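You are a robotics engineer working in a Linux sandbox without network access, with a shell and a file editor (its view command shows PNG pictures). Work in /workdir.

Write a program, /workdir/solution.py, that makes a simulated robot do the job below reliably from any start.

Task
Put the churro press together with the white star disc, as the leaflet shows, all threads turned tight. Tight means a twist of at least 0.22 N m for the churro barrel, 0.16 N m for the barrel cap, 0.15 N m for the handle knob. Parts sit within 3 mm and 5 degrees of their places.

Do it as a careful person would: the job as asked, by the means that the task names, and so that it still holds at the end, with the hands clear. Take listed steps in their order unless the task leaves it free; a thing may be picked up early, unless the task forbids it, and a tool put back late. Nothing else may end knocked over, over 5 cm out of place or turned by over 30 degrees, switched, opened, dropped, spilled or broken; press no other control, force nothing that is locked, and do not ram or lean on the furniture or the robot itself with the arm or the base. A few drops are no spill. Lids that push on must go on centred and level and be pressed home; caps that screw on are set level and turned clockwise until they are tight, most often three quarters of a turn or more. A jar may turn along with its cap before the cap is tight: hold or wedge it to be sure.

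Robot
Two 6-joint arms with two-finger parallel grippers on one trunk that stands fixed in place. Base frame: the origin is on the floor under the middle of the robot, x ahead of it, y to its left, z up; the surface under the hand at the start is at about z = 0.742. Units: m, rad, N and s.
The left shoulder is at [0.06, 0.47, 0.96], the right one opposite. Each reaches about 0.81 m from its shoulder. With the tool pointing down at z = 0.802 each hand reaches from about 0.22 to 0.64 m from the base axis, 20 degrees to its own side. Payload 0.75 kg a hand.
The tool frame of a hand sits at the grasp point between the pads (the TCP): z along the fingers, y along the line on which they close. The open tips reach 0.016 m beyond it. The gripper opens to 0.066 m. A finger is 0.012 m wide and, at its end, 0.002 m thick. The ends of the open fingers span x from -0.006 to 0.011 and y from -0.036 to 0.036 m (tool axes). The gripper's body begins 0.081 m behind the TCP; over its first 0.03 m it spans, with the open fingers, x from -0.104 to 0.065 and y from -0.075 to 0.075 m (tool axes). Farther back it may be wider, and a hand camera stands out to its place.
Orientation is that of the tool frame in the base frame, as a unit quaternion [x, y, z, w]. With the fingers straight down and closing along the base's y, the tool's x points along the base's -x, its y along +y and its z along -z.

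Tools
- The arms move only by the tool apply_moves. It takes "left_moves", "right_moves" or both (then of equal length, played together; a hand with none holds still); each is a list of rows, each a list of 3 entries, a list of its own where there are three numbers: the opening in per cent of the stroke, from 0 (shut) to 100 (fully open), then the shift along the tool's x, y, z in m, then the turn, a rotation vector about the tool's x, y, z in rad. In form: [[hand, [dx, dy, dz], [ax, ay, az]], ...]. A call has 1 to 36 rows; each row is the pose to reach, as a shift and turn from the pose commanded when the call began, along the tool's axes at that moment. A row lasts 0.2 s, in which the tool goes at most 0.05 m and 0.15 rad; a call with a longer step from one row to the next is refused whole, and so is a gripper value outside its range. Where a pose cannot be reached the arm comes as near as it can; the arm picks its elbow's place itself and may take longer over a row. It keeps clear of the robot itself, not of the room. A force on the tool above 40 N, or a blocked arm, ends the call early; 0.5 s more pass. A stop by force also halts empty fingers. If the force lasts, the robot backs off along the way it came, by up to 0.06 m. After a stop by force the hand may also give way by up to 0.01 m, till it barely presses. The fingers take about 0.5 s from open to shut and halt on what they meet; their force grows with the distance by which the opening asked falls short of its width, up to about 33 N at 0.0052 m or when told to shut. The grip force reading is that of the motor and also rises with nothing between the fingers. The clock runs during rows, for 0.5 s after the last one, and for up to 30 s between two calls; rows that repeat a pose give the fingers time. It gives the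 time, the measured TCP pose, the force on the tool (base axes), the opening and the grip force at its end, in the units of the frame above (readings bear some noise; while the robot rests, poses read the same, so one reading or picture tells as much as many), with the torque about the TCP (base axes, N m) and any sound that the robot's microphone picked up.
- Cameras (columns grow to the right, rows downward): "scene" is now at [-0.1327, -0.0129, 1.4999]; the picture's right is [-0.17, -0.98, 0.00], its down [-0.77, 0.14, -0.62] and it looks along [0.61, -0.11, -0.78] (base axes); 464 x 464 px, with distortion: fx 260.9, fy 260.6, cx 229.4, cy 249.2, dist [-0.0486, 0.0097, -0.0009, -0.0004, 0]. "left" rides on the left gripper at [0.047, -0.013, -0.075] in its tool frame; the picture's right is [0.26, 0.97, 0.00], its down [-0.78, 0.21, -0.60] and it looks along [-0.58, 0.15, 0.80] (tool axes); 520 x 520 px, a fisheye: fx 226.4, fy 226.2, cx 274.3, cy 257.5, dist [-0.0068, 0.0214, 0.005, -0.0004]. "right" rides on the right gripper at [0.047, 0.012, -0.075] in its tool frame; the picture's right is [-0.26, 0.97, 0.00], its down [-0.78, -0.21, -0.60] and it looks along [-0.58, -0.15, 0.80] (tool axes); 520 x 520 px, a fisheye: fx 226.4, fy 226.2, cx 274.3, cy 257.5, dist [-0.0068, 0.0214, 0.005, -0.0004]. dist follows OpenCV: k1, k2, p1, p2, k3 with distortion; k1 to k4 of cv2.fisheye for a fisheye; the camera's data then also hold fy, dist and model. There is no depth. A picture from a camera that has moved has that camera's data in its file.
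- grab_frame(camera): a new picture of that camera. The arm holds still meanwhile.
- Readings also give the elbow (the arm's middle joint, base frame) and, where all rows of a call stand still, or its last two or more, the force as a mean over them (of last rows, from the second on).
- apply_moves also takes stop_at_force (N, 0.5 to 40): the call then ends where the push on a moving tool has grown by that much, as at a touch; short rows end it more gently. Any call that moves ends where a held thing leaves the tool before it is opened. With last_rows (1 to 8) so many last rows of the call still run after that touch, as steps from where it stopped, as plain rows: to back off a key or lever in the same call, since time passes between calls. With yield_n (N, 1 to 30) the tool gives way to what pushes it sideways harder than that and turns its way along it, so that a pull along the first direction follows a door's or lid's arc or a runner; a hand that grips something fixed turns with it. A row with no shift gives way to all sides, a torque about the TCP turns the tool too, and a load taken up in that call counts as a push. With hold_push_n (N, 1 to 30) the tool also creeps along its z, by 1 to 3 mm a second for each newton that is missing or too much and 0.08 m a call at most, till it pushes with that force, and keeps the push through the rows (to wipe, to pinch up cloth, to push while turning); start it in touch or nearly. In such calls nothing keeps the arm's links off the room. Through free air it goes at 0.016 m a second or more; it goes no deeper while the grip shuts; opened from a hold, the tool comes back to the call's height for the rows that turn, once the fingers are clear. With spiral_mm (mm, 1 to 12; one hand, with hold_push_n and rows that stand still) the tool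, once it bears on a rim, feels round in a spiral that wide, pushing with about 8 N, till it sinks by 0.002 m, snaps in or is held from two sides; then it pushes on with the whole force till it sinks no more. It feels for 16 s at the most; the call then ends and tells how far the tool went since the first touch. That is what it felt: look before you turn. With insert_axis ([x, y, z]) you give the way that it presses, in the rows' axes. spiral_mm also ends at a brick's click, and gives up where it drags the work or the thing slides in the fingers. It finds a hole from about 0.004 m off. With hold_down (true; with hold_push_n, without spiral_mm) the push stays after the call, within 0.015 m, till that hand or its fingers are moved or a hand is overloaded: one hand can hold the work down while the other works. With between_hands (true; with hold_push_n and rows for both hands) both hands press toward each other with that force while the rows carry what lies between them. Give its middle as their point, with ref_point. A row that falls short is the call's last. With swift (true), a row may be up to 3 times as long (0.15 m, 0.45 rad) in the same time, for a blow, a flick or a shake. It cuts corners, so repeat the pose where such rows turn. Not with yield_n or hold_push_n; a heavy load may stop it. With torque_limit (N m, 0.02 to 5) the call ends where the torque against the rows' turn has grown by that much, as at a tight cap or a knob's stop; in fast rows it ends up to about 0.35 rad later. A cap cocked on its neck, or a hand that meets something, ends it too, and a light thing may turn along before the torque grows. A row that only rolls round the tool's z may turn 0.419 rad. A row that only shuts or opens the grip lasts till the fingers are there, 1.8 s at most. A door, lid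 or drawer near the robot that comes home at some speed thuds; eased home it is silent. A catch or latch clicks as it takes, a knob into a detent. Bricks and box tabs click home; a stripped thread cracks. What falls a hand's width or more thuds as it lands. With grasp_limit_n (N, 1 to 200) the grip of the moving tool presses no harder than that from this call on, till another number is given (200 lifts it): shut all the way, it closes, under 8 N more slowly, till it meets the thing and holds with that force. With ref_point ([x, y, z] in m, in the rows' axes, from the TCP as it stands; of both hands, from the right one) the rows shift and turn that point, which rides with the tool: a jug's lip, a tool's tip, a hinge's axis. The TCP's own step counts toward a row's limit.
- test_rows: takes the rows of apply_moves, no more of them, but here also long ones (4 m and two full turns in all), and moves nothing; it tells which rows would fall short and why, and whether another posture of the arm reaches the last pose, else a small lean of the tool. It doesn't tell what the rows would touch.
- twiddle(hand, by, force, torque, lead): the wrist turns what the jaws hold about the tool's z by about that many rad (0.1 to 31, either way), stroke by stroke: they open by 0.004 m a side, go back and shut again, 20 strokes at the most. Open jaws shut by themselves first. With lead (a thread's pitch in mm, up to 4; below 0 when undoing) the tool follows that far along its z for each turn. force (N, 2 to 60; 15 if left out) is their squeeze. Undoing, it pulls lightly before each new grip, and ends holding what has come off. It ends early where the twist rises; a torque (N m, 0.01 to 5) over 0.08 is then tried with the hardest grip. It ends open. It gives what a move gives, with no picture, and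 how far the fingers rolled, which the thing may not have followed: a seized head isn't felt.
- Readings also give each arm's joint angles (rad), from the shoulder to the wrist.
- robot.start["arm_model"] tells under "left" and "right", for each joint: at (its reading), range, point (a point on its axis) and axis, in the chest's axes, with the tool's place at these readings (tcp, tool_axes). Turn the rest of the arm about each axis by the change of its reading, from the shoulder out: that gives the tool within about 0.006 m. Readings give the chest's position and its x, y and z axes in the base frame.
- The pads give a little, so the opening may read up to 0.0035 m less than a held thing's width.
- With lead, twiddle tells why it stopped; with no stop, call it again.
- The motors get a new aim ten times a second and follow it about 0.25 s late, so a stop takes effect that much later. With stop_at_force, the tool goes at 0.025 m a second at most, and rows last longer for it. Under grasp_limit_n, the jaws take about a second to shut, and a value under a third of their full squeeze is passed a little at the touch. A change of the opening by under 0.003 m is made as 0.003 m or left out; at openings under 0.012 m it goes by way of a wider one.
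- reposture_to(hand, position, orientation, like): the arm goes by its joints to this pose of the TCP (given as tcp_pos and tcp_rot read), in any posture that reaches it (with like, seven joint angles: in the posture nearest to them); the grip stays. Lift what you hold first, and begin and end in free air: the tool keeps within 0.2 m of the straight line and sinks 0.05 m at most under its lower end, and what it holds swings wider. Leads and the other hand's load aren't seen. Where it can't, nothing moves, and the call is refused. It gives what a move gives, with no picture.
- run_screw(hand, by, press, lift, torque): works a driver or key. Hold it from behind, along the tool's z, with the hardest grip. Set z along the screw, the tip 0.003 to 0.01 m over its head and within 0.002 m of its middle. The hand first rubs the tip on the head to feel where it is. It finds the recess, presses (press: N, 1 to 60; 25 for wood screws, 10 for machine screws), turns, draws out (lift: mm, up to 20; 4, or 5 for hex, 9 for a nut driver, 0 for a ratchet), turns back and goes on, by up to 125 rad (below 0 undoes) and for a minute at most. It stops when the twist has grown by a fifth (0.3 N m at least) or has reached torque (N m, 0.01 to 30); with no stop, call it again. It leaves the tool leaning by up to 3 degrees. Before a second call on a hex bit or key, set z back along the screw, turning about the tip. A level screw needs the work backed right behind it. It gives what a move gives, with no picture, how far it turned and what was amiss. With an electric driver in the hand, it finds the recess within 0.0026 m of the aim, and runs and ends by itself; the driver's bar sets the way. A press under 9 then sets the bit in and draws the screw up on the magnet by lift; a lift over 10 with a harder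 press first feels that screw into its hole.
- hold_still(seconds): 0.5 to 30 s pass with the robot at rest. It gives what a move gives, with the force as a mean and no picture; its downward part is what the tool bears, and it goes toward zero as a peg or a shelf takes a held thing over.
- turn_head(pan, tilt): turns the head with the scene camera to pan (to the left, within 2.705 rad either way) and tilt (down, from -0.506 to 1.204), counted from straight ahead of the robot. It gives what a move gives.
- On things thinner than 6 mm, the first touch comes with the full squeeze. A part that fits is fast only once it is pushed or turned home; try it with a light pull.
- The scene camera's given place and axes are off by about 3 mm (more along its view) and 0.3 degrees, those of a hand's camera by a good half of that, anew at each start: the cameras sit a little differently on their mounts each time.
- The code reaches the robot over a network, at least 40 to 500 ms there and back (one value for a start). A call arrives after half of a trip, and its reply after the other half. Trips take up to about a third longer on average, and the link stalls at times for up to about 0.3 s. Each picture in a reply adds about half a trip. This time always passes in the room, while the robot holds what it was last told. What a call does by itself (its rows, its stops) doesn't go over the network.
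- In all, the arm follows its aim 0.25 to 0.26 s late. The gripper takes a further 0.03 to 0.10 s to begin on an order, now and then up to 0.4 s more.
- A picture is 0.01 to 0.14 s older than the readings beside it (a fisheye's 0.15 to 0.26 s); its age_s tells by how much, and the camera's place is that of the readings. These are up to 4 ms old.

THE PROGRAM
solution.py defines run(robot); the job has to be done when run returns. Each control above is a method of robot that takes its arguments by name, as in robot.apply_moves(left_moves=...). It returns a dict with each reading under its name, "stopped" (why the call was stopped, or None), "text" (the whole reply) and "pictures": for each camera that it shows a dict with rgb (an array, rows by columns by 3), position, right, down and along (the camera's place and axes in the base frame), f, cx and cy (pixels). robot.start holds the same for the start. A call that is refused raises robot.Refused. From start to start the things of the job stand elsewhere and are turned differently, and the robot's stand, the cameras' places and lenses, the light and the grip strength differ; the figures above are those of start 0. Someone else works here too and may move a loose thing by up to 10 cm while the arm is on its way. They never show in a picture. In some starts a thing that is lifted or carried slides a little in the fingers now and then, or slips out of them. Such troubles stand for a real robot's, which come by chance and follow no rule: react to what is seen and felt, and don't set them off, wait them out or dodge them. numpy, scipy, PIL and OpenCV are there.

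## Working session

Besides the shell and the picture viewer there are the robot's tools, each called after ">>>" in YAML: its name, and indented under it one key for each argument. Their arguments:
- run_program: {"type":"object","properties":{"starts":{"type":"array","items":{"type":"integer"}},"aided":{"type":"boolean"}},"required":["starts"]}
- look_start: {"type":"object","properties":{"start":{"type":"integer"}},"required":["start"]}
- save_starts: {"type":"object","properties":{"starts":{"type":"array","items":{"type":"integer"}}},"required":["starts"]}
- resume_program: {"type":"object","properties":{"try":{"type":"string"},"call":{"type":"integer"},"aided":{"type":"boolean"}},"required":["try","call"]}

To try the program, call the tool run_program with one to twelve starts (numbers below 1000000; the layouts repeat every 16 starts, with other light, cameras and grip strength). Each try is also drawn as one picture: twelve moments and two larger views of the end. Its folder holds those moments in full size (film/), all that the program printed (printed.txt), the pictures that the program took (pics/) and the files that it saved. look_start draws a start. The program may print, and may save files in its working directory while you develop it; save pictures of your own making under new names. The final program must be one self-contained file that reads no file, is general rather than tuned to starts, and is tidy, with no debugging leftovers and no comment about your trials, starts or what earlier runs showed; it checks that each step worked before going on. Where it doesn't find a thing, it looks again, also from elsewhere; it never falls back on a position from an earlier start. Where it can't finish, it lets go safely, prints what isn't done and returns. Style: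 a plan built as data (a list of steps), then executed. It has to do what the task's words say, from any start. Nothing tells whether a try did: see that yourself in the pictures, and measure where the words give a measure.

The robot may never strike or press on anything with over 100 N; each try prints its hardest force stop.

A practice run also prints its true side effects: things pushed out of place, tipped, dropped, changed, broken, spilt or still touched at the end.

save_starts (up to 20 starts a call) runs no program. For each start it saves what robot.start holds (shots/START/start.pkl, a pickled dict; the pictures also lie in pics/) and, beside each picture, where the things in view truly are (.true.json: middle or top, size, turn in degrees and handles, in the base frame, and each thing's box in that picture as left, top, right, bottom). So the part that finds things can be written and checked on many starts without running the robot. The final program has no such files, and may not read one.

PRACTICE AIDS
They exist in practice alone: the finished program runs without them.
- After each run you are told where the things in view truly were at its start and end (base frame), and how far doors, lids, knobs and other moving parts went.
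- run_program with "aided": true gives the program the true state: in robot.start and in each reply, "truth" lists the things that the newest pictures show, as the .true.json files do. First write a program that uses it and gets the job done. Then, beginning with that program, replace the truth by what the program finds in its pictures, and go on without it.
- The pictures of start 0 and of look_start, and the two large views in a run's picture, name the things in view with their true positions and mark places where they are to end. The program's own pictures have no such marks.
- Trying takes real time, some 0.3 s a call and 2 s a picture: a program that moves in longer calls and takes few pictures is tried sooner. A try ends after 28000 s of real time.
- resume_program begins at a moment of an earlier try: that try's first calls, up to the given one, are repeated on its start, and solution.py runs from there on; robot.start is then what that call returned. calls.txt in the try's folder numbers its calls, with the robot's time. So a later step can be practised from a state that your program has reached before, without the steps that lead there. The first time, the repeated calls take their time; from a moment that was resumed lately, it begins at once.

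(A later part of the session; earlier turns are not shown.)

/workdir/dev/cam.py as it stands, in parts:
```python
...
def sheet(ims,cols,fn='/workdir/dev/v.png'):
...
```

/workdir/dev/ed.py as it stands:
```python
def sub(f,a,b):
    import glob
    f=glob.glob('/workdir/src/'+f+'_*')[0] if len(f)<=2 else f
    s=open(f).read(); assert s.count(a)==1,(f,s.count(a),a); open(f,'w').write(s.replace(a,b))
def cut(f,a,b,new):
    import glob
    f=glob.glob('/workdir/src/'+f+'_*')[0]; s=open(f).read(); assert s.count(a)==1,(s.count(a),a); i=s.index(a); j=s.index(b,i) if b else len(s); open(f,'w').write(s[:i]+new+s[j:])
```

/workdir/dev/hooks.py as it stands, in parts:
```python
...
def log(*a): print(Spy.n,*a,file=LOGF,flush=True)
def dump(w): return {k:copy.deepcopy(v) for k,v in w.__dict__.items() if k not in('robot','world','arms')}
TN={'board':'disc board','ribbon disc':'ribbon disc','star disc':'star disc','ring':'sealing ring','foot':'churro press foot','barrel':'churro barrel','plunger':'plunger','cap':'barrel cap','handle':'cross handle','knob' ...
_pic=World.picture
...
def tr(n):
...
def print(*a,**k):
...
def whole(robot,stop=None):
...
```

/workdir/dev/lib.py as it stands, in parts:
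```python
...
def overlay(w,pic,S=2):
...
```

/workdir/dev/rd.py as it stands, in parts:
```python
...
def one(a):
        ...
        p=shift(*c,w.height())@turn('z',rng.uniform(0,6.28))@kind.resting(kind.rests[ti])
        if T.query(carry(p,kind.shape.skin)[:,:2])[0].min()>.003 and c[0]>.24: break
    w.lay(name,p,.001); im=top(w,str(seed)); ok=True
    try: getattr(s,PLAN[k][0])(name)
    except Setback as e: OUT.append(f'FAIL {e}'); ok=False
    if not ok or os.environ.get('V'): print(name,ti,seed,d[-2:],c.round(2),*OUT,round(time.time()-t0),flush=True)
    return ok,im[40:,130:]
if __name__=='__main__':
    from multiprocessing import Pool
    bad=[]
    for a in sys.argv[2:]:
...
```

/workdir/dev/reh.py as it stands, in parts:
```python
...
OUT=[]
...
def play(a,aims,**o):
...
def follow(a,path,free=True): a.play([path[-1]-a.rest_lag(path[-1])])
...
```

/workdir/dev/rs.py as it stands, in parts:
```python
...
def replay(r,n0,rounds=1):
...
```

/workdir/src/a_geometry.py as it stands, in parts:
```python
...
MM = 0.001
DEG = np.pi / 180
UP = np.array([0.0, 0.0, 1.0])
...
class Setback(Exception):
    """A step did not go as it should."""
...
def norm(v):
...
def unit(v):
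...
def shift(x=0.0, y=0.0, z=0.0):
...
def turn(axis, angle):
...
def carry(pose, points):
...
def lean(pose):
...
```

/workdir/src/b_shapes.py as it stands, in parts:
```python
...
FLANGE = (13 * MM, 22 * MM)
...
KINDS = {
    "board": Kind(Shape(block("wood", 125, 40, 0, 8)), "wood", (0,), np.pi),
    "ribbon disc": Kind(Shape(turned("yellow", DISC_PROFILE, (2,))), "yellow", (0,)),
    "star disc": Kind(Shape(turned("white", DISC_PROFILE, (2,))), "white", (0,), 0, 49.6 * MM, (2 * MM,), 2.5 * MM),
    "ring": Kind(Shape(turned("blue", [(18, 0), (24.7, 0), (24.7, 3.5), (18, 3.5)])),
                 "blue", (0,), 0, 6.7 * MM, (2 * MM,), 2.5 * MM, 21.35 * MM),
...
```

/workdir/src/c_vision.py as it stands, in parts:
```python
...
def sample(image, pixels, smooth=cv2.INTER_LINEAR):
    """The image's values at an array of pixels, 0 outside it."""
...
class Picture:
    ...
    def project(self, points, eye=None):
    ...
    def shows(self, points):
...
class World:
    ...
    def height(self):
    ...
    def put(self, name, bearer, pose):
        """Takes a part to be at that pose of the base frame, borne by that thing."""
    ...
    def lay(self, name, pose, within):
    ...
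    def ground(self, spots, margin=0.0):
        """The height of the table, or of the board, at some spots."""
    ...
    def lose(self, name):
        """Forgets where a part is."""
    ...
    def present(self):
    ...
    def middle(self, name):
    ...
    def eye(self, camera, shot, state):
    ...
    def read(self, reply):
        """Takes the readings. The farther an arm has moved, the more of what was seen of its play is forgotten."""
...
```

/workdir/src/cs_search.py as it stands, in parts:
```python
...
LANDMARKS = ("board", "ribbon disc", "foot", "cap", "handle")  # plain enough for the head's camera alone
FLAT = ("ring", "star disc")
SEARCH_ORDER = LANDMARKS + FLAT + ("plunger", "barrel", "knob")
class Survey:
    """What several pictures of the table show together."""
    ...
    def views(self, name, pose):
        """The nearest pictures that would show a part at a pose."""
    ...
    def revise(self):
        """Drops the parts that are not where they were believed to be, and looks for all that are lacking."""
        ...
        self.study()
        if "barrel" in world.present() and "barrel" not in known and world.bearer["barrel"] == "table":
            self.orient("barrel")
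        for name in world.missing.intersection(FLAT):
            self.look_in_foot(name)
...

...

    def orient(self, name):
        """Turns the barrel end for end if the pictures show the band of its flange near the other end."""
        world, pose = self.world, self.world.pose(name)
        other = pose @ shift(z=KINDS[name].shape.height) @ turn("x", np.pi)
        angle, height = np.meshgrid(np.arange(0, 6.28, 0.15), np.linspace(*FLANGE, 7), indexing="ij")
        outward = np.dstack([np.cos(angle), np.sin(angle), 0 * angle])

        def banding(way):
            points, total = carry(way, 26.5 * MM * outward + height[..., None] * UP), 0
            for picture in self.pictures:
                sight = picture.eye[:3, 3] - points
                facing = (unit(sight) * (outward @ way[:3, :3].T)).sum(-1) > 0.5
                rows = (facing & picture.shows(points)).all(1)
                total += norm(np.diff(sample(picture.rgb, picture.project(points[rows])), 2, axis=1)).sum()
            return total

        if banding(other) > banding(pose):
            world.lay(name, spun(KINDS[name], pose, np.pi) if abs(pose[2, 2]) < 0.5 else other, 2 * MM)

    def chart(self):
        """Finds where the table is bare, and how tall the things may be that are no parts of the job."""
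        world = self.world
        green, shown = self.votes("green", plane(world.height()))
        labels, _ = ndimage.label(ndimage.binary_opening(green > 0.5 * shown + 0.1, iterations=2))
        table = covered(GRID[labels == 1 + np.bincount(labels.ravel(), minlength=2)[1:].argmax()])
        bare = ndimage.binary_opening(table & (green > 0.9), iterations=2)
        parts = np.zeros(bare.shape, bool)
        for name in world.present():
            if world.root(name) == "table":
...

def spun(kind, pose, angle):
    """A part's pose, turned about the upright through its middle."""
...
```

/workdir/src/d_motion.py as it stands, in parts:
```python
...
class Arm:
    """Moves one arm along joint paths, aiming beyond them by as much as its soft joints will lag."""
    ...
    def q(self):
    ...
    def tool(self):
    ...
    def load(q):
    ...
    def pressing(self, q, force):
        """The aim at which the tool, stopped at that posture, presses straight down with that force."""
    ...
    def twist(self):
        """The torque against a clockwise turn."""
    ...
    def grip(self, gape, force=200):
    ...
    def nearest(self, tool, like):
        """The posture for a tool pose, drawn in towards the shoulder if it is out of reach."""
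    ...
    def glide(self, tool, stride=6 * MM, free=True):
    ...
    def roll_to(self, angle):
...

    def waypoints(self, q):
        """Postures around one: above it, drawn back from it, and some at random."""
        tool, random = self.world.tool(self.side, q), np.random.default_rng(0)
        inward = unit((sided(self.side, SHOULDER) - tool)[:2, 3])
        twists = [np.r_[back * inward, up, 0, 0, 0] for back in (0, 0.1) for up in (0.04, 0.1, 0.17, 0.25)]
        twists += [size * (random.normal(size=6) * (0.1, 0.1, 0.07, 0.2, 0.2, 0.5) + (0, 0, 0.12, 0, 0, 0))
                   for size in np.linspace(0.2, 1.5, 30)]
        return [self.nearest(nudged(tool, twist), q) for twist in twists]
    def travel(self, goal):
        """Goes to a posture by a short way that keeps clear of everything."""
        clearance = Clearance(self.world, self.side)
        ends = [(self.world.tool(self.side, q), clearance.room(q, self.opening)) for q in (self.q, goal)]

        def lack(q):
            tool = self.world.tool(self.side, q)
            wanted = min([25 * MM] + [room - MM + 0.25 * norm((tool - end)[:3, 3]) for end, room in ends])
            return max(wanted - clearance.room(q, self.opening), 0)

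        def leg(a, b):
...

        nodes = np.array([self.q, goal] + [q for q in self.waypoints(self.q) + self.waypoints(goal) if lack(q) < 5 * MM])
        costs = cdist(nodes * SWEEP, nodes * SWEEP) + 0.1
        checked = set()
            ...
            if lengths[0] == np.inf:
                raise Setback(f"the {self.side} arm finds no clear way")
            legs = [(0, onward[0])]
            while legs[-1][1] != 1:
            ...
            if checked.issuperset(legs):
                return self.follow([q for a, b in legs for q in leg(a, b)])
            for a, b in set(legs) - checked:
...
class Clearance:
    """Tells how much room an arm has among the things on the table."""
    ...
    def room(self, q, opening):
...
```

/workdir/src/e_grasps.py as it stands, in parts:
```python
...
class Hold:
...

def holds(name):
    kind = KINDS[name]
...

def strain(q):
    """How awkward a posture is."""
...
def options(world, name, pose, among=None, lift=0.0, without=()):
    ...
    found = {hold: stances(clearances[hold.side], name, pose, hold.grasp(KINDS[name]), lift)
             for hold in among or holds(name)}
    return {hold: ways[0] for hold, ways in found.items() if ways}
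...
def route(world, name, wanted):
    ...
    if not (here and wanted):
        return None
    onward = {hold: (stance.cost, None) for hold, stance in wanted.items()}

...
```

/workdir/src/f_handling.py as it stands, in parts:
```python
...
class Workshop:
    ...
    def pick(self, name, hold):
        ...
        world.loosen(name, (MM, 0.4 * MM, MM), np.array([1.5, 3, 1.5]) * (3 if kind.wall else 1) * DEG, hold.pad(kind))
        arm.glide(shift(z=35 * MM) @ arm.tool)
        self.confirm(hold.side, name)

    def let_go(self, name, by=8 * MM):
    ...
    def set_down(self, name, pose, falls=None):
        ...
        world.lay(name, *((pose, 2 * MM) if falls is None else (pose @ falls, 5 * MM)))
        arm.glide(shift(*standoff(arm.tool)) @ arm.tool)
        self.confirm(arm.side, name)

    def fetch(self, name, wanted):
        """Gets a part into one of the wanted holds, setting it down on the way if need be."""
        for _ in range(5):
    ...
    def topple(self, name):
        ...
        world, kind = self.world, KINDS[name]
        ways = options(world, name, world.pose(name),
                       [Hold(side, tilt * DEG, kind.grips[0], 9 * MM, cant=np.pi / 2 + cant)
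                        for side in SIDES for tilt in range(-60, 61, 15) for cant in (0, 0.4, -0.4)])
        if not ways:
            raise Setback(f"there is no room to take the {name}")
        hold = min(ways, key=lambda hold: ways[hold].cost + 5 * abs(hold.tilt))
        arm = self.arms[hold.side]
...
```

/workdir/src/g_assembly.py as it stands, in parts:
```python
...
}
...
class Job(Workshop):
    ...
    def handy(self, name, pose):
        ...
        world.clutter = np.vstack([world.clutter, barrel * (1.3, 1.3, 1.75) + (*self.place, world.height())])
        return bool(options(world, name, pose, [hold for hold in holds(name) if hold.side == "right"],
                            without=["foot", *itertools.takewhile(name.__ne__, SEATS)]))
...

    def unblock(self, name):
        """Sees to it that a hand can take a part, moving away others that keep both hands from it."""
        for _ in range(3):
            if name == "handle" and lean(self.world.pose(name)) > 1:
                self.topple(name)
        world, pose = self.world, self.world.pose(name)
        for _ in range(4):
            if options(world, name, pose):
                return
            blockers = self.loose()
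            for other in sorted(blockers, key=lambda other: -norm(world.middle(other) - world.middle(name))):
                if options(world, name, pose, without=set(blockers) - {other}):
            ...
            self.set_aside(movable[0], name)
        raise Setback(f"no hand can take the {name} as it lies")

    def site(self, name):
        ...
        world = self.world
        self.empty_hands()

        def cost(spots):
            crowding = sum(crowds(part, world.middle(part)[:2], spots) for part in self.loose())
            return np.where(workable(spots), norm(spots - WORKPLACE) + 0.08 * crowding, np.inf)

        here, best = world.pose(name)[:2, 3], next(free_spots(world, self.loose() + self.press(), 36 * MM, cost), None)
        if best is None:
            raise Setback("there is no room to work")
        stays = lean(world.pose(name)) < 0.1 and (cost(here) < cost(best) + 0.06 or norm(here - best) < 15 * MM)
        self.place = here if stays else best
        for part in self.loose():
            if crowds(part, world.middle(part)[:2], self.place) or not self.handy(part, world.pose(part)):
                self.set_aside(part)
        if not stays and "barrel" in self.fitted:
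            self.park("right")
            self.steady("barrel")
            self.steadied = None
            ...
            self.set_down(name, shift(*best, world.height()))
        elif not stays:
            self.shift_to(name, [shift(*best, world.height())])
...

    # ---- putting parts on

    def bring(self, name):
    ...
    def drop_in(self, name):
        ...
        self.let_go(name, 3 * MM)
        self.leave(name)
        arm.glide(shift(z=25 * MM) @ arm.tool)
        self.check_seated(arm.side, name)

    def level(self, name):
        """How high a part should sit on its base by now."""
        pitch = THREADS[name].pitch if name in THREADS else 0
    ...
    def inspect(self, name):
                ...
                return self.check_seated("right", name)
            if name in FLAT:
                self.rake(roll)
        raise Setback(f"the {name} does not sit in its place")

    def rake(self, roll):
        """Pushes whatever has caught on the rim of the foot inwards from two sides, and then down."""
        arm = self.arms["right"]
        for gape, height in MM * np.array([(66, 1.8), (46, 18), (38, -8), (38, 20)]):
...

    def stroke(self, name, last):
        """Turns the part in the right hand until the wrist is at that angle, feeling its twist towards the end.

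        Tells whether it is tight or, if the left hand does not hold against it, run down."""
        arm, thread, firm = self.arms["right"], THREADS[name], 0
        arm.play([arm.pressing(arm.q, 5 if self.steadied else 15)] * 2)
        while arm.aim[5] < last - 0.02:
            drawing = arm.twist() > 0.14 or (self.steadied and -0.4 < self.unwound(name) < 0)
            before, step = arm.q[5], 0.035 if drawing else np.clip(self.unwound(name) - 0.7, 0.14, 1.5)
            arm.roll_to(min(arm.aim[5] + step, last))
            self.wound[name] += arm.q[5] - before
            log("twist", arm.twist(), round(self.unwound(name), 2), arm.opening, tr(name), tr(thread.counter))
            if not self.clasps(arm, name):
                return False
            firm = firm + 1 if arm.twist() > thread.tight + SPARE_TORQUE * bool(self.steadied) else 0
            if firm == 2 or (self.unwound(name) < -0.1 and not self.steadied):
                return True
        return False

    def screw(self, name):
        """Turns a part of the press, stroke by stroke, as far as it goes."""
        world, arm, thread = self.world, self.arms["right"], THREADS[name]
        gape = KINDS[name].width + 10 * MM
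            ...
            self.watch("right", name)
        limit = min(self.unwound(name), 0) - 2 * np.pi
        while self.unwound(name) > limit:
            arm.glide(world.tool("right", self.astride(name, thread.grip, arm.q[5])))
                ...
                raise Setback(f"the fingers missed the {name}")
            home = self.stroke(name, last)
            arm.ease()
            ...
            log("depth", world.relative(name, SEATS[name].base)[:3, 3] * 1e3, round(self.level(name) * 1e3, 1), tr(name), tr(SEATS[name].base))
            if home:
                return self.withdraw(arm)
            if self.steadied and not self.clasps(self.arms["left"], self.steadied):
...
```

View /workdir/dev/v.png

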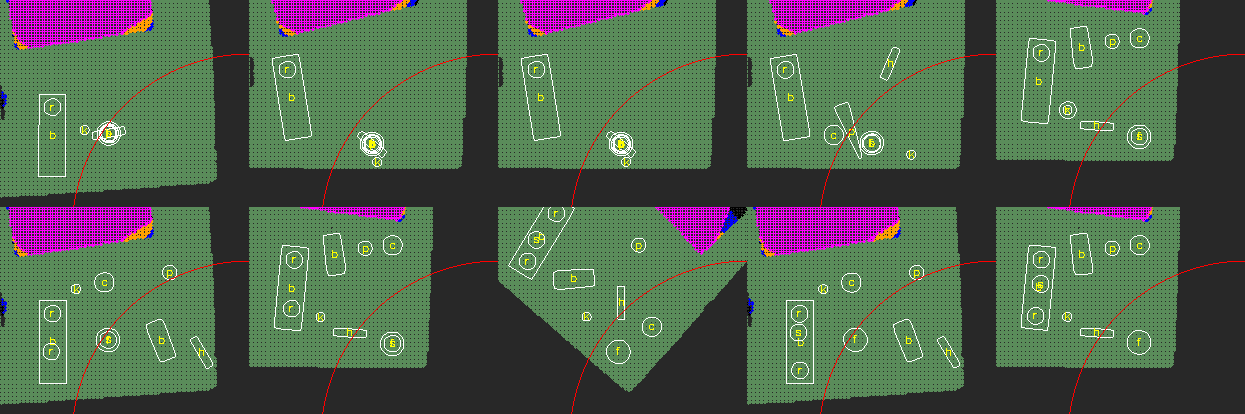

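```bash
cd /workdir/dev; cat > e_.py <<'E'
from ed import *
cut('e','def holds(name):','def strain','''def holds(name, pose=np.eye(4)):
    kind = KINDS[name]
    cants = (0.0, 0.4, -0.4) if kind.overhang else [0.0]
    if on_edge(name, pose):
        return [Hold(side, tilt, kind.grips[0], 9 * MM, cant=np.pi / 2 + cant)
                for side, tilt, cant in itertools.product(SIDES, TILTS, cants)]
    return [Hold(*choice) for choice in itertools.product(
        SIDES, TILTS, kind.grips, {kind.wall, -kind.wall}, {0.0, kind.overhang, -kind.overhang}, cants)]


def on_edge(name, pose):
    """Whether a part is a bar that stands on its narrow side."""
    return KINDS[name].overhang and lean(pose) > 1


''')
sub('e','for hold in among or holds(name)}','for hold in among or holds(name, pose)}')
sub('f','''        ways = options(world, name, world.pose(name),
                       [Hold(side, tilt * DEG, kind.grips[0], 9 * MM, cant=np.pi / 2 + cant)
                        for side in SIDES for tilt in range(-60, 61, 15) for cant in (0, 0.4, -0.4)])
        if not ways:
            raise Setback(f"there is no room to take the {name}")
''','''        ways = options(world, name, world.pose(name))
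''')
sub('f','''        arm.glide(shift(z=35 * MM) @ arm.tool)
        self.confirm(hold.side, name)
        pose, tilt''','''        self.lift(name)
        pose, tilt''')
sub('f','''        arm.glide(shift(z=35 * MM) @ arm.tool)
        self.confirm(hold.side, name)
''','''        self.lift(name)

    def lift(self, name):
        """Raises a part that has just been taken: straight up if there is room, else the way the hand came."""
        arm = self.holder(name)
        clearance = Clearance(self.world, arm.side)
        arm.glide(max((shift(*way) @ arm.tool for way in (35 * MM * UP, standoff(arm.tool))),
                      key=lambda tool: min(clearance.room(arm.nearest(tool, arm.q), arm.opening), 7 * MM)))
        self.confirm(arm.side, name)
''')
cut('g','    def unblock(self, name):','            blockers = self.loose()','''    def unblock(self, name):
        """Sees to it that a hand can take a part, moving away others that keep both hands from it."""
        world = self.world
        for _ in range(6):
            pose = world.pose(name)
            if options(world, name, pose):
                if not on_edge(name, pose):
                    return
                self.topple(name)
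                continue
''')
sub('g','''        raise Setback(f"no hand can take the {name} as it lies")
''','''        self.fitted.discard("foot")  # the press may have to make way
        raise Setback(f"no hand can take the {name} as it lies")

    def pinned(self, name):
        """Whether the press keeps both hands from a loose part."""
        world, pose = self.world, self.world.pose(name)
        return (not options(world, name, pose, without=self.loose())
                and options(world, name, pose, without=self.loose() + self.press()))
''')
sub('g','''        self.empty_hands()

        def cost(spots):
            crowding = sum(crowds(part, world.middle(part)[:2], spots) for part in self.loose())
''','''        self.empty_hands()
        pinned = list(filter(self.pinned, self.loose()))

        def cost(spots):
            crowding = sum(crowds(part, world.middle(part)[:2], spots) for part in self.loose())
            crowding += sum(10 * crowds(part, world.middle(part)[:2], spots, 10 * MM) for part in pinned)
''')
sub('g','''        for part in self.loose():
            if crowds(part, world.middle(part)[:2], self.place) or not self.handy(part, world.pose(part)):
''','''        for part in (part for part in self.loose() if part not in pinned):
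            if crowds(part, world.middle(part)[:2], self.place) or not self.handy(part, world.pose(part)):
''')
sub('g','''[hold for hold in holds(name) if hold.side == "right"],''','''[hold for hold in holds(name, pose) if hold.side == "right"],''')
# rake first
sub('g','''            self.leave(name)
            with contextlib.suppress(Setback):
                return self.check_seated("right", name)
            if name in FLAT:
                self.rake(roll)
''','''            if name in FLAT:
                self.confirm("right", "foot")
                self.rake(roll)
            self.leave(name)
            with contextlib.suppress(Setback):
                return self.check_seated("right", name)
''')
# tight by slipping
cut('g','    def stroke(self, name, last):','    def screw(self','''    def stroke(self, name, last):
        """Turns the part in the right hand until the wrist is at that angle, feeling its twist towards the end.

        Gives 1 if it is tight (or run down, if the left hand does not hold against it), a third if the fingers
        have slipped on it well beyond the twist that is asked for, and else 0."""
        arm, thread = self.arms["right"], THREADS[name]
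        arm.play([arm.pressing(arm.q, 5 if self.steadied else 15)] * 2)
        twists, width = [0], arm.opening
        while arm.aim[5] < last - 0.02 and arm.opening > width - 1.5 * MM:
            drawing = arm.twist() > 0.14 or (self.steadied and -0.4 < self.unwound(name) < 0)
            before, step = arm.q[5], 0.035 if drawing else np.clip(self.unwound(name) - 0.7, 0.14, 1.5)
            arm.roll_to(min(arm.aim[5] + step, last))
            self.wound[name] += arm.q[5] - before
            twists.append(arm.twist())
            log("twist", arm.twist(), round(self.unwound(name), 2), arm.opening, tr(name), tr(thread.counter))
            if min(twists[-2:]) > thread.tight + SPARE_TORQUE * bool(self.steadied):
                return 1
            if self.unwound(name) < -0.1 and not self.steadied:
                return 1
        return (self.unwound(name) < 0 and max(twists) > thread.tight + SPARE_TORQUE / 2) / 3

''')
sub('g','''        limit = min(self.unwound(name), 0) - 2 * np.pi
''','''        limit, home = min(self.unwound(name), 0) - 2 * np.pi, 0
''')
sub('g','home = self.stroke(name, last)','home += self.stroke(name, last)')
sub('g','            if home:\n','            if home > 0.99:\n')
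E
python e_.py; python - <<'E'
s=open('rd.py').read()
s=s.replace("""    try: getattr(s,PLAN[k][0])(name)
""","""    try:
        try: getattr(s,PLAN[k][0])(name)
        except Setback as e:
            OUT.append(f'({e})')
            if 'foot' not in s.fitted: s.site('foot')
            getattr(s,PLAN[k][0])(name)
""").replace("and c[0]>.24: break","and c[0]>.24 and T.query(c)[0]>.02 and w.ground(carry(p,kind.shape.skin),.002).max()==w.height(): break")
open('rd.py','w').write(s)
E
V=1 python rd.py 6,8 knob:0 knob:2 hand:1; V=1 python rd.py 5, plun:1
```

```text
knob 0 6 52 [0.37 0.03] knob:r30 > (the right arm finds no clear way) FAIL the right arm finds no clear way 7
knob 0 8 56 [ 0.27 -0.13] knob:r30 > knob:r0 7
== knob:0 1 / 2
knob 2 8 56 [ 0.27 -0.13] knob:r130 > knob:r-50 > knob:r0 12
knob 2 6 52 [0.37 0.03] knob:l130 > knob:r-50 > knob:r0 18
== knob:2 2 / 2
handle 1 8 56 [ 0.43 -0.09] > hand:r0 2
handle 1 6 52 [ 0.36 -0.17] > hand:r0 2
== hand:1 2 / 2
plunger 1 5 56 [ 0.36 -0.03] (no hand can take the plunger as it lies) knob:r0 > > FAIL the foot cannot be brought to its place as it is held 7
== plun:1 0 / 1
```

```bash
cd /workdir/dev; cat > t_.py <<'E'
import rd
from rd import *
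_t=Arm.travel
def travel(a,g):
    c=Clearance(a.world,a.side); print(a.side,'from',a.q,a.tool[:3,3],c.room(a.q,a.opening),'to',g,a.world.tool(a.side,g)[:3,3],c.room(g,a.opening)); _t(a,g)
Arm.travel=travel
one(('knob',0,6)); one(('plunger',1,5))
E
python t_.py
```

```text
right from [-0.257 -0.535  2.002  0.     1.675 -0.257] [ 0.253 -0.522  1.079] 0.16137269483775435 to [ 1.239  1.092  0.738 -0.533  1.402 -1.372] [0.345 0.04  0.794] 0.013938752587255195
right from [ 1.213  1.098  0.752 -0.537  1.372 -1.384] [0.359 0.034 0.787] 0.015212018016464914 to [0.802 0.651 1.701 0.14  1.312 0.19 ] [ 0.283 -0.204  0.777] 0.022999996469593498
right from [ 1.213  1.098  0.752 -0.537  1.372 -1.384] [0.359 0.034 0.787] 0.015212018016464914 to [0.767 0.663 0.944 0.512 1.657 1.363] [ 0.363 -0.047  0.975] 0.021942385684268824
knob 0 6 52 [0.37 0.03] knob:r30 > (the right arm finds no clear way) FAIL the right arm finds no clear way 7
right from [-0.257 -0.535  2.002  0.     1.675 -0.257] [ 0.238 -0.522  1.082] 0.15346002747225854 to [0.86  0.319 2.104 0.011 0.668 0.336] [ 0.292 -0.21   0.802] 0.025280488112879553
right from [0.86  0.345 2.108 0.011 0.637 0.336] [ 0.292 -0.21   0.792] 0.02520716666731185 to [0.65  0.774 1.33  0.011 0.985 0.127] [ 0.473 -0.168  0.782] 0.0230000134865892
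right from [0.65  0.739 1.323 0.011 1.028 0.127] [ 0.473 -0.168  0.802] 0.03234866863098867 to [-0.257 -0.535  2.002  0.     1.675 -0.257] [ 0.238 -0.522  1.082] 0.15347149632842935
left from [-0.257 -0.535  2.002  0.     1.675 -0.257] [0.257 0.518 1.084] 0.16653752515368112 to [ 1.039  0.826  1.994 -0.177 -1.231  0.055] [ 0.304 -0.03   0.836] 0.027913649926508986
plunger 1 5 56 [ 0.36 -0.03] (no hand can take the plunger as it lies) knob:r0 > > FAIL the foot cannot be brought to its place as it is held 6
```

```bash
cd /workdir/dev; cat > e_.py <<'E'
from ed import *
sub('d','''        twists = [np.r_[back * inward, up, 0, 0, 0] for back in (0, 0.1) for up in (0.04, 0.1, 0.17, 0.25)]
''','''        aside = 0.06 * inward[::-1] * (1, -1)
        twists = [np.r_[way, up, 0, 0, 0] for way in (0 * inward, 0.1 * inward, aside, -aside)
                  for up in (0.04, 0.1, 0.17, 0.25)]
''')
sub('d','above it, drawn back from it, and some','above it, drawn back from it, beside it, and some')
cut('g','        here, best = world.pose(name)[:2, 3], next(','        stays = lean','''        spots = free_spots(world, [*set(self.loose()).difference(pinned), *self.press()], 36 * MM, cost)
        here = world.pose(name)[:2, 3]
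        best = next(filter(self.carriage, spots), here) if "barrel" in self.fitted else next(spots, None)
        if best is None:
            raise Setback("there is no room to work")
''')
cut('g','''            self.park("right")
            self.steady("barrel")''','        elif not stays:','''            self.move_press(best)
''')
sub('g','''    # ---- putting parts on
''','''    def carriage(self, spot, without=ELBOW_ROOM):
        """The hand and the stance in which the press is best taken by its barrel to be carried to a spot, or None."""
        world, pose, without = self.world, self.world.pose("barrel"), [*self.press(), *without]
        among = [hold for hold in holds("barrel") if abs(hold.tilt) > 70 * DEG]
        here, there = (options(world, "barrel", each, among, 25 * MM, without)
                       for each in (pose, shift(*spot - pose[:2, 3]) @ pose))
        hold = min(here.keys() & there, key=lambda hold: here[hold].cost + there[hold].cost, default=None)
        return hold and (hold.side, here[hold])

    def move_press(self, spot):
        side, way = self.carriage(spot, ()) or (None, None)
        if not way:
            raise Setback("there is no room to carry the press")
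        self.approach("barrel", side, way)
        self.arms[side].grip(0)
        if not self.clasps(self.arms[side], "barrel"):
            raise Setback("the fingers missed the barrel")
        self.world.put("foot", side, self.world.pose("foot"))
        self.lift("foot")
        self.set_down("foot", shift(*spot, self.world.height()))

    # ---- putting parts on
''')
E
python e_.py; V=1 python rd.py 6, knob:0; V=1 python rd.py 5, plun:1;  timeout 540 python rd.py "range(14,40)" knob:0 knob:1 plun:1 cap:0 ring:0 star:0 hand:0 
```

```text
knob 0 6 52 [0.37 0.03] knob:r30 > (the right arm finds no clear way) FAIL the right arm finds no clear way 7
== knob:0 0 / 1
plunger 1 5 56 [ 0.36 -0.03] (no hand can take the plunger as it lies) knob:r0 > > plun:r75 12
== plun:1 1 / 1
== knob:0 26 / 26
== knob:1 26 / 26
== plun:1 26 / 26
== cap:0 26 / 26
== ring:0 26 / 26
== star:0 26 / 26
== hand:0 26 / 26
```

```bash
cd /workdir/dev; cat > e_.py <<'E'
from ed import *
sub('d','''    def waypoints(self, q):''','''    def waypoints(self, q, count):''')
sub('d','''beside it, and some at random''','''beside it, and so many at random''')
sub('d','np.linspace(0.2, 1.5, 30)]','np.linspace(0.2, 1.5, count)]')
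sub('d','''        """Goes to a posture by a short way that keeps clear of everything."""
''','''        """Goes to a posture by a short way that keeps clear of everything."""
        path = self.way_to(goal, 30) or self.way_to(goal, 150)
        if not path:
            raise Setback(f"the {self.side} arm finds no clear way")
        self.follow(path)

    def way_to(self, goal, count):
        """The postures on the best way through some waypoints, or None."""
''')
sub('d','''        nodes = np.array([self.q, goal] + [q for q in self.waypoints(self.q) + self.waypoints(goal) if lack(q) < 5 * MM])
''','''        nodes = np.array([self.q, goal] + [q for end in (self.q, goal) for q in self.waypoints(end, count)
                                           if lack(q) < 5 * MM])
''')
sub('d','''                raise Setback(f"the {self.side} arm finds no clear way")
            legs''','''                return None
            legs''')
sub('d','return self.follow([q for a, b in legs for q in leg(a, b)])','return [q for a, b in legs for q in leg(a, b)]')
E
python e_.py; V=1 python rd.py 6, knob:0; cat > t_.py <<'E'
from rs import *
def bore(sv,name='knob'):
    w=sv.world; top=w.middle(name)+KINDS[name].shape.height/2*UP; out=[]
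    ang=np.arange(0,6.28,.4); ring=np.c_[np.cos(ang),np.sin(ang),0*ang]
    slides=MM*np.array([(x,y,0) for x in range(-2,3) for y in range(-2,3)])
    for p in sv.views(name,w.pose(name)):
        hub,face=(sample(p.rgb,p.project(top+slides[:,None]+r*MM*ring)).sum(-1) for r in (1,6))
        out.append(((hub.mean(1)+1)/(np.quantile(face,.25,axis=1)+1)).min())
    return np.array(out).round(2)
for r,n in [('043_start52',422),('043_start52',623),('043_start52',0)]+[(f'043_start{s}',0) for s in (48,49,50,51,53,54,55)]:
    sv,T=replay(r,n); sv.revise(); print(r,n,lean(sv.world.pose('knob'))/DEG,T['handle knob']['tilt'],bore(sv),flush=True)
E
python t_.py
```

```text
knob 0 6 52 [0.37 0.03] knob:r30 > knob:r0 17
== knob:0 1 / 1
043_start52 422 0.003634920318591965 180 [0.26 0.4  0.28 0.06 0.64]
043_start52 623 179.99857221474977 180 [0.07 0.14 0.43 0.44 0.09]
043_start52 0 0.002692674309212126 0 [0.97 0.99 1.   0.99 0.98]
043_start48 0 0.006386481120976891 0 [0.96 0.96 0.99 0.97 1.  ]
043_start49 0 0.007723860622830529 0 [0.98 1.   0.99 0.98 0.99]
043_start50 0 0.005304375081009543 0 [0.98 1.04]
043_start51 0 0.0050020463105795165 0 [1.   0.99 0.98 0.96 0.98]
043_start53 0 0.002552009834843994 0 [1.   1.01 0.98 0.99 0.99]
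043_start54 0 0.02229119625047913 0 [1.01 1.01 1.   1.   0.99]
043_start55 0 0.012245396581308706 0 [1.   1.   0.98 0.99 0.99]
```

```bash
cd /workdir/dev; cat > e_.py <<'E'
from ed import *
cut('cs','    def orient(self, name):','    def chart(self):','''    def orient(self, name):
        """Turns the barrel or the knob end for end if its mark shows better that way round."""
        pose, mark = self.world.pose(name), {"barrel": self.flange, "knob": self.bore}[name]
        other = pose @ shift(z=KINDS[name].shape.height) @ turn("x", np.pi)
        if mark(other) > mark(pose) + 0.1:
            self.world.lay(name, spun(KINDS[name], pose, np.pi) if abs(pose[2, 2]) < 0.5 else other, 2 * MM)

    def flange(self, pose):
        """How plainly the band of the barrel's flange shows where it would at that pose."""
        outward, total = carry(pose, CIRCLE) - pose[:3, 3], 0
        points = carry(pose, 26.5 * MM * CIRCLE[:, None] + np.linspace(*FLANGE, 7)[:, None] * UP)
        for picture in self.pictures:
            facing = (unit(picture.eye[:3, 3] - points) * outward[:, None]).sum(-1) > 0.5
            rows = (facing & picture.shows(points)).all(1)
            total += norm(np.diff(sample(picture.rgb, picture.project(points[rows])), 2, axis=1)).sum()
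        return total

    def bore(self, pose):
        """How plainly the dark hole in the knob's underside shows where it would at that pose."""
        slides, total = MM * np.array([[(x, y, 0)] for x in range(-2, 3) for y in range(-2, 3)]), 0
        for picture in self.views("knob", pose):
            if unit(picture.eye[:3, 3] - pose[:3, 3]) @ pose[:3, 2] > 0.3 and picture.shows(carry(pose, slides)).all():
                hole, face = (sample(picture.rgb, picture.project(carry(pose, slides + radius * CIRCLE))).sum(-1) + 10
                              for radius in (MM, 6 * MM))
                total += 1 - 0.2 * abs(pose[2, 2]) - (hole.mean(1) / np.quantile(face, 0.25, axis=1)).min()
        return total

''')
sub('cs','''        if "barrel" in world.present() and "barrel" not in known and world.bearer["barrel"] == "table":
            self.orient("barrel")
''','''        for name in {"barrel", "knob"}.intersection(world.present()).difference(known):
            if world.bearer[name] == "table":
                self.orient(name)
''')
sub('cs','''FLAT = (''','''CIRCLE = np.array([(np.cos(angle), np.sin(angle), 0) for angle in np.arange(0, 6.28, 0.15)])
FLAT = (''')
sub('f','''        arm.glide(shift(*standoff(arm.tool)) @ arm.tool)
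        self.confirm(arm.side, name)
''','''        arm.glide(shift(*standoff(arm.tool)) @ arm.tool)
        self.confirm(arm.side, name)
        if name == "knob" and name in world.fallen:
            Survey(world, [self.snap(arm.side)]).orient(name)
''')
E
python e_.py; cat > t_.py <<'E'
from rs import *
for r,n in [('043_start52',422),('043_start52',623)]+[(f'043_start{s}',0) for s in (48,50,53)]:
    sv,T=replay(r,n); sv.revise(); print(r,n,lean(sv.world.pose('knob'))/DEG,T['handle knob']['tilt'],sv.world.pose('barrel')[:3,2],T['churro barrel']['yaw'],flush=True)
E
python t_.py; cd ..; cat > exp/odd.py <<'E'
ATTEMPTS=3
SETS=[{'cap':1,'knob':1,'ring':0},{'cap':2,'knob':2,'star disc':0},{'foot':1,'knob':1,'plunger':1},{'foot':2,'cap':2,'plunger':1}]
def main(robot):
    k=int(abs(robot.start['left_tcp_pos'][0])*1e4+.5)%4; log('SET',SETS[k]); _r=Job.recover
    def recover(s,afresh):
        _r(s,afresh)
        while SETS[k]:
            n,ti=SETS[k].popitem(); t=KINDS[n].rests[ti]; log('ODD',n,ti)
            s.shift_to(n,(p for ps in berths(s.world,n,t,lambda x:norm(x-(.42,-.22))) for p in ps)); s.world.fallen.add(n); log('ODDED',tr(n))
        if not s.__dict__.get('odd'):
            s.odd=1
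            for n in s.world.fallen: s.world.lose(n)
            mark('odd',s); _r(s,False)
            for n in s.world.fallen: log('FOUND',round(lean(s.world.pose(n))/DEG),round(np.arctan2(*s.world.pose(n)[1::-1,2])/DEG),tr(n))
    Job.recover=recover
    whole(robot)
E
python build.py odd; python - <<'E'
import pickle,glob
for s in range(0,32):
    try: print(s,int(abs(pickle.load(open(f'shots/{s}/start.pkl','rb'))['left_tcp_pos'][0])*1e4+.5)%4,end='; ')
    except Exception: pass
E
```

```text
043_start52 422 179.99636507968142 180 [-0.001 -0.001  1.   ] -48.0
043_start52 623 179.99857221474977 180 [-0.003  0.002  1.   ] -49.0
043_start48 0 179.99361351887904 0 [-0.403  0.914 -0.034] 114.0
043_start50 0 0.005304375081009543 0 [ 0.348  0.937 -0.035] 70.0
043_start53 0 179.99744799016514 0 [ 0.071 -0.997 -0.035] -86.0
0 1; 1 3; 2 2; 3 0; 4 1; 5 1; 6 3; 7 2; 8 2; 9 0; 10 0; 11 3; 12 3; 13 0; 14 0; 15 0; 
```

```bash
cd /workdir/dev; cat > t_.py <<'E'
from rs import *
_b=Survey.bore
def bore(s,p): r=_b(s,p); print(p[:3,2:].T.ravel(),r); return r
Survey.bore=bore
for r,n in [(f'043_start{s}',0) for s in (48,)]:
    sv,T=replay(r,n); sv.revise(); print(r,n,lean(sv.world.pose('knob'))/DEG,T['handle knob']['tilt'])
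    w=sv.world; ims=[]
    for p in sv.views('knob',w.pose('knob')):
        c=p.project(w.middle('knob')).astype(int)*6; ims.append(overlay(w,p,6)[c[1]-100:c[1]+100,c[0]-100:c[0]+100])
    sheet([np.clip(i*2.,0,255).astype(np.uint8) for i in ims],5)
E
python t_.py
```

```text
[ 0.    -0.    -1.     0.433 -0.172  0.752] 0
[-0.     0.     1.     0.433 -0.172  0.733] -1.4186666545734385
043_start48 0 179.99361351887904 0
```

View /workdir/dev/v.png

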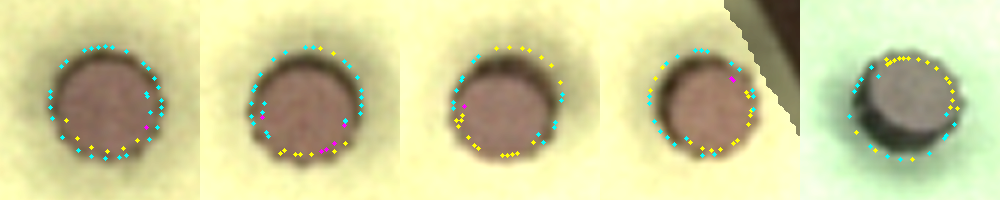

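```bash
cd /workdir/dev; cat > e_.py <<'E'
from ed import *
sub('cs','unit(picture.eye[:3, 3] - pose[:3, 3]) @ pose[:3, 2] > 0.3','unit((pose - picture.eye)[:3, 3]) @ pose[:3, 2] > 0.3')
sub('cs','total += 1 - 0.2 * abs(pose[2, 2]) - (','total += 0.85 - (')
E
python e_.py; cat > t_.py <<'E'
from rs import *
for r,n in [('043_start52',422),('043_start52',623)]+[(f'043_start{s}',0) for s in (48,53)]:
    sv,T=replay(r,n); sv.revise(); print(r,n,lean(sv.world.pose('knob'))/DEG,T['handle knob']['tilt'],flush=True)
E
python t_.py; cd ..; python build.py odd
```

```text
043_start52 422 179.99636507968142 180
043_start52 623 179.99857221474977 180
043_start48 0 0.006386481120976891 0
043_start53 0 0.002552009834843994 0
```

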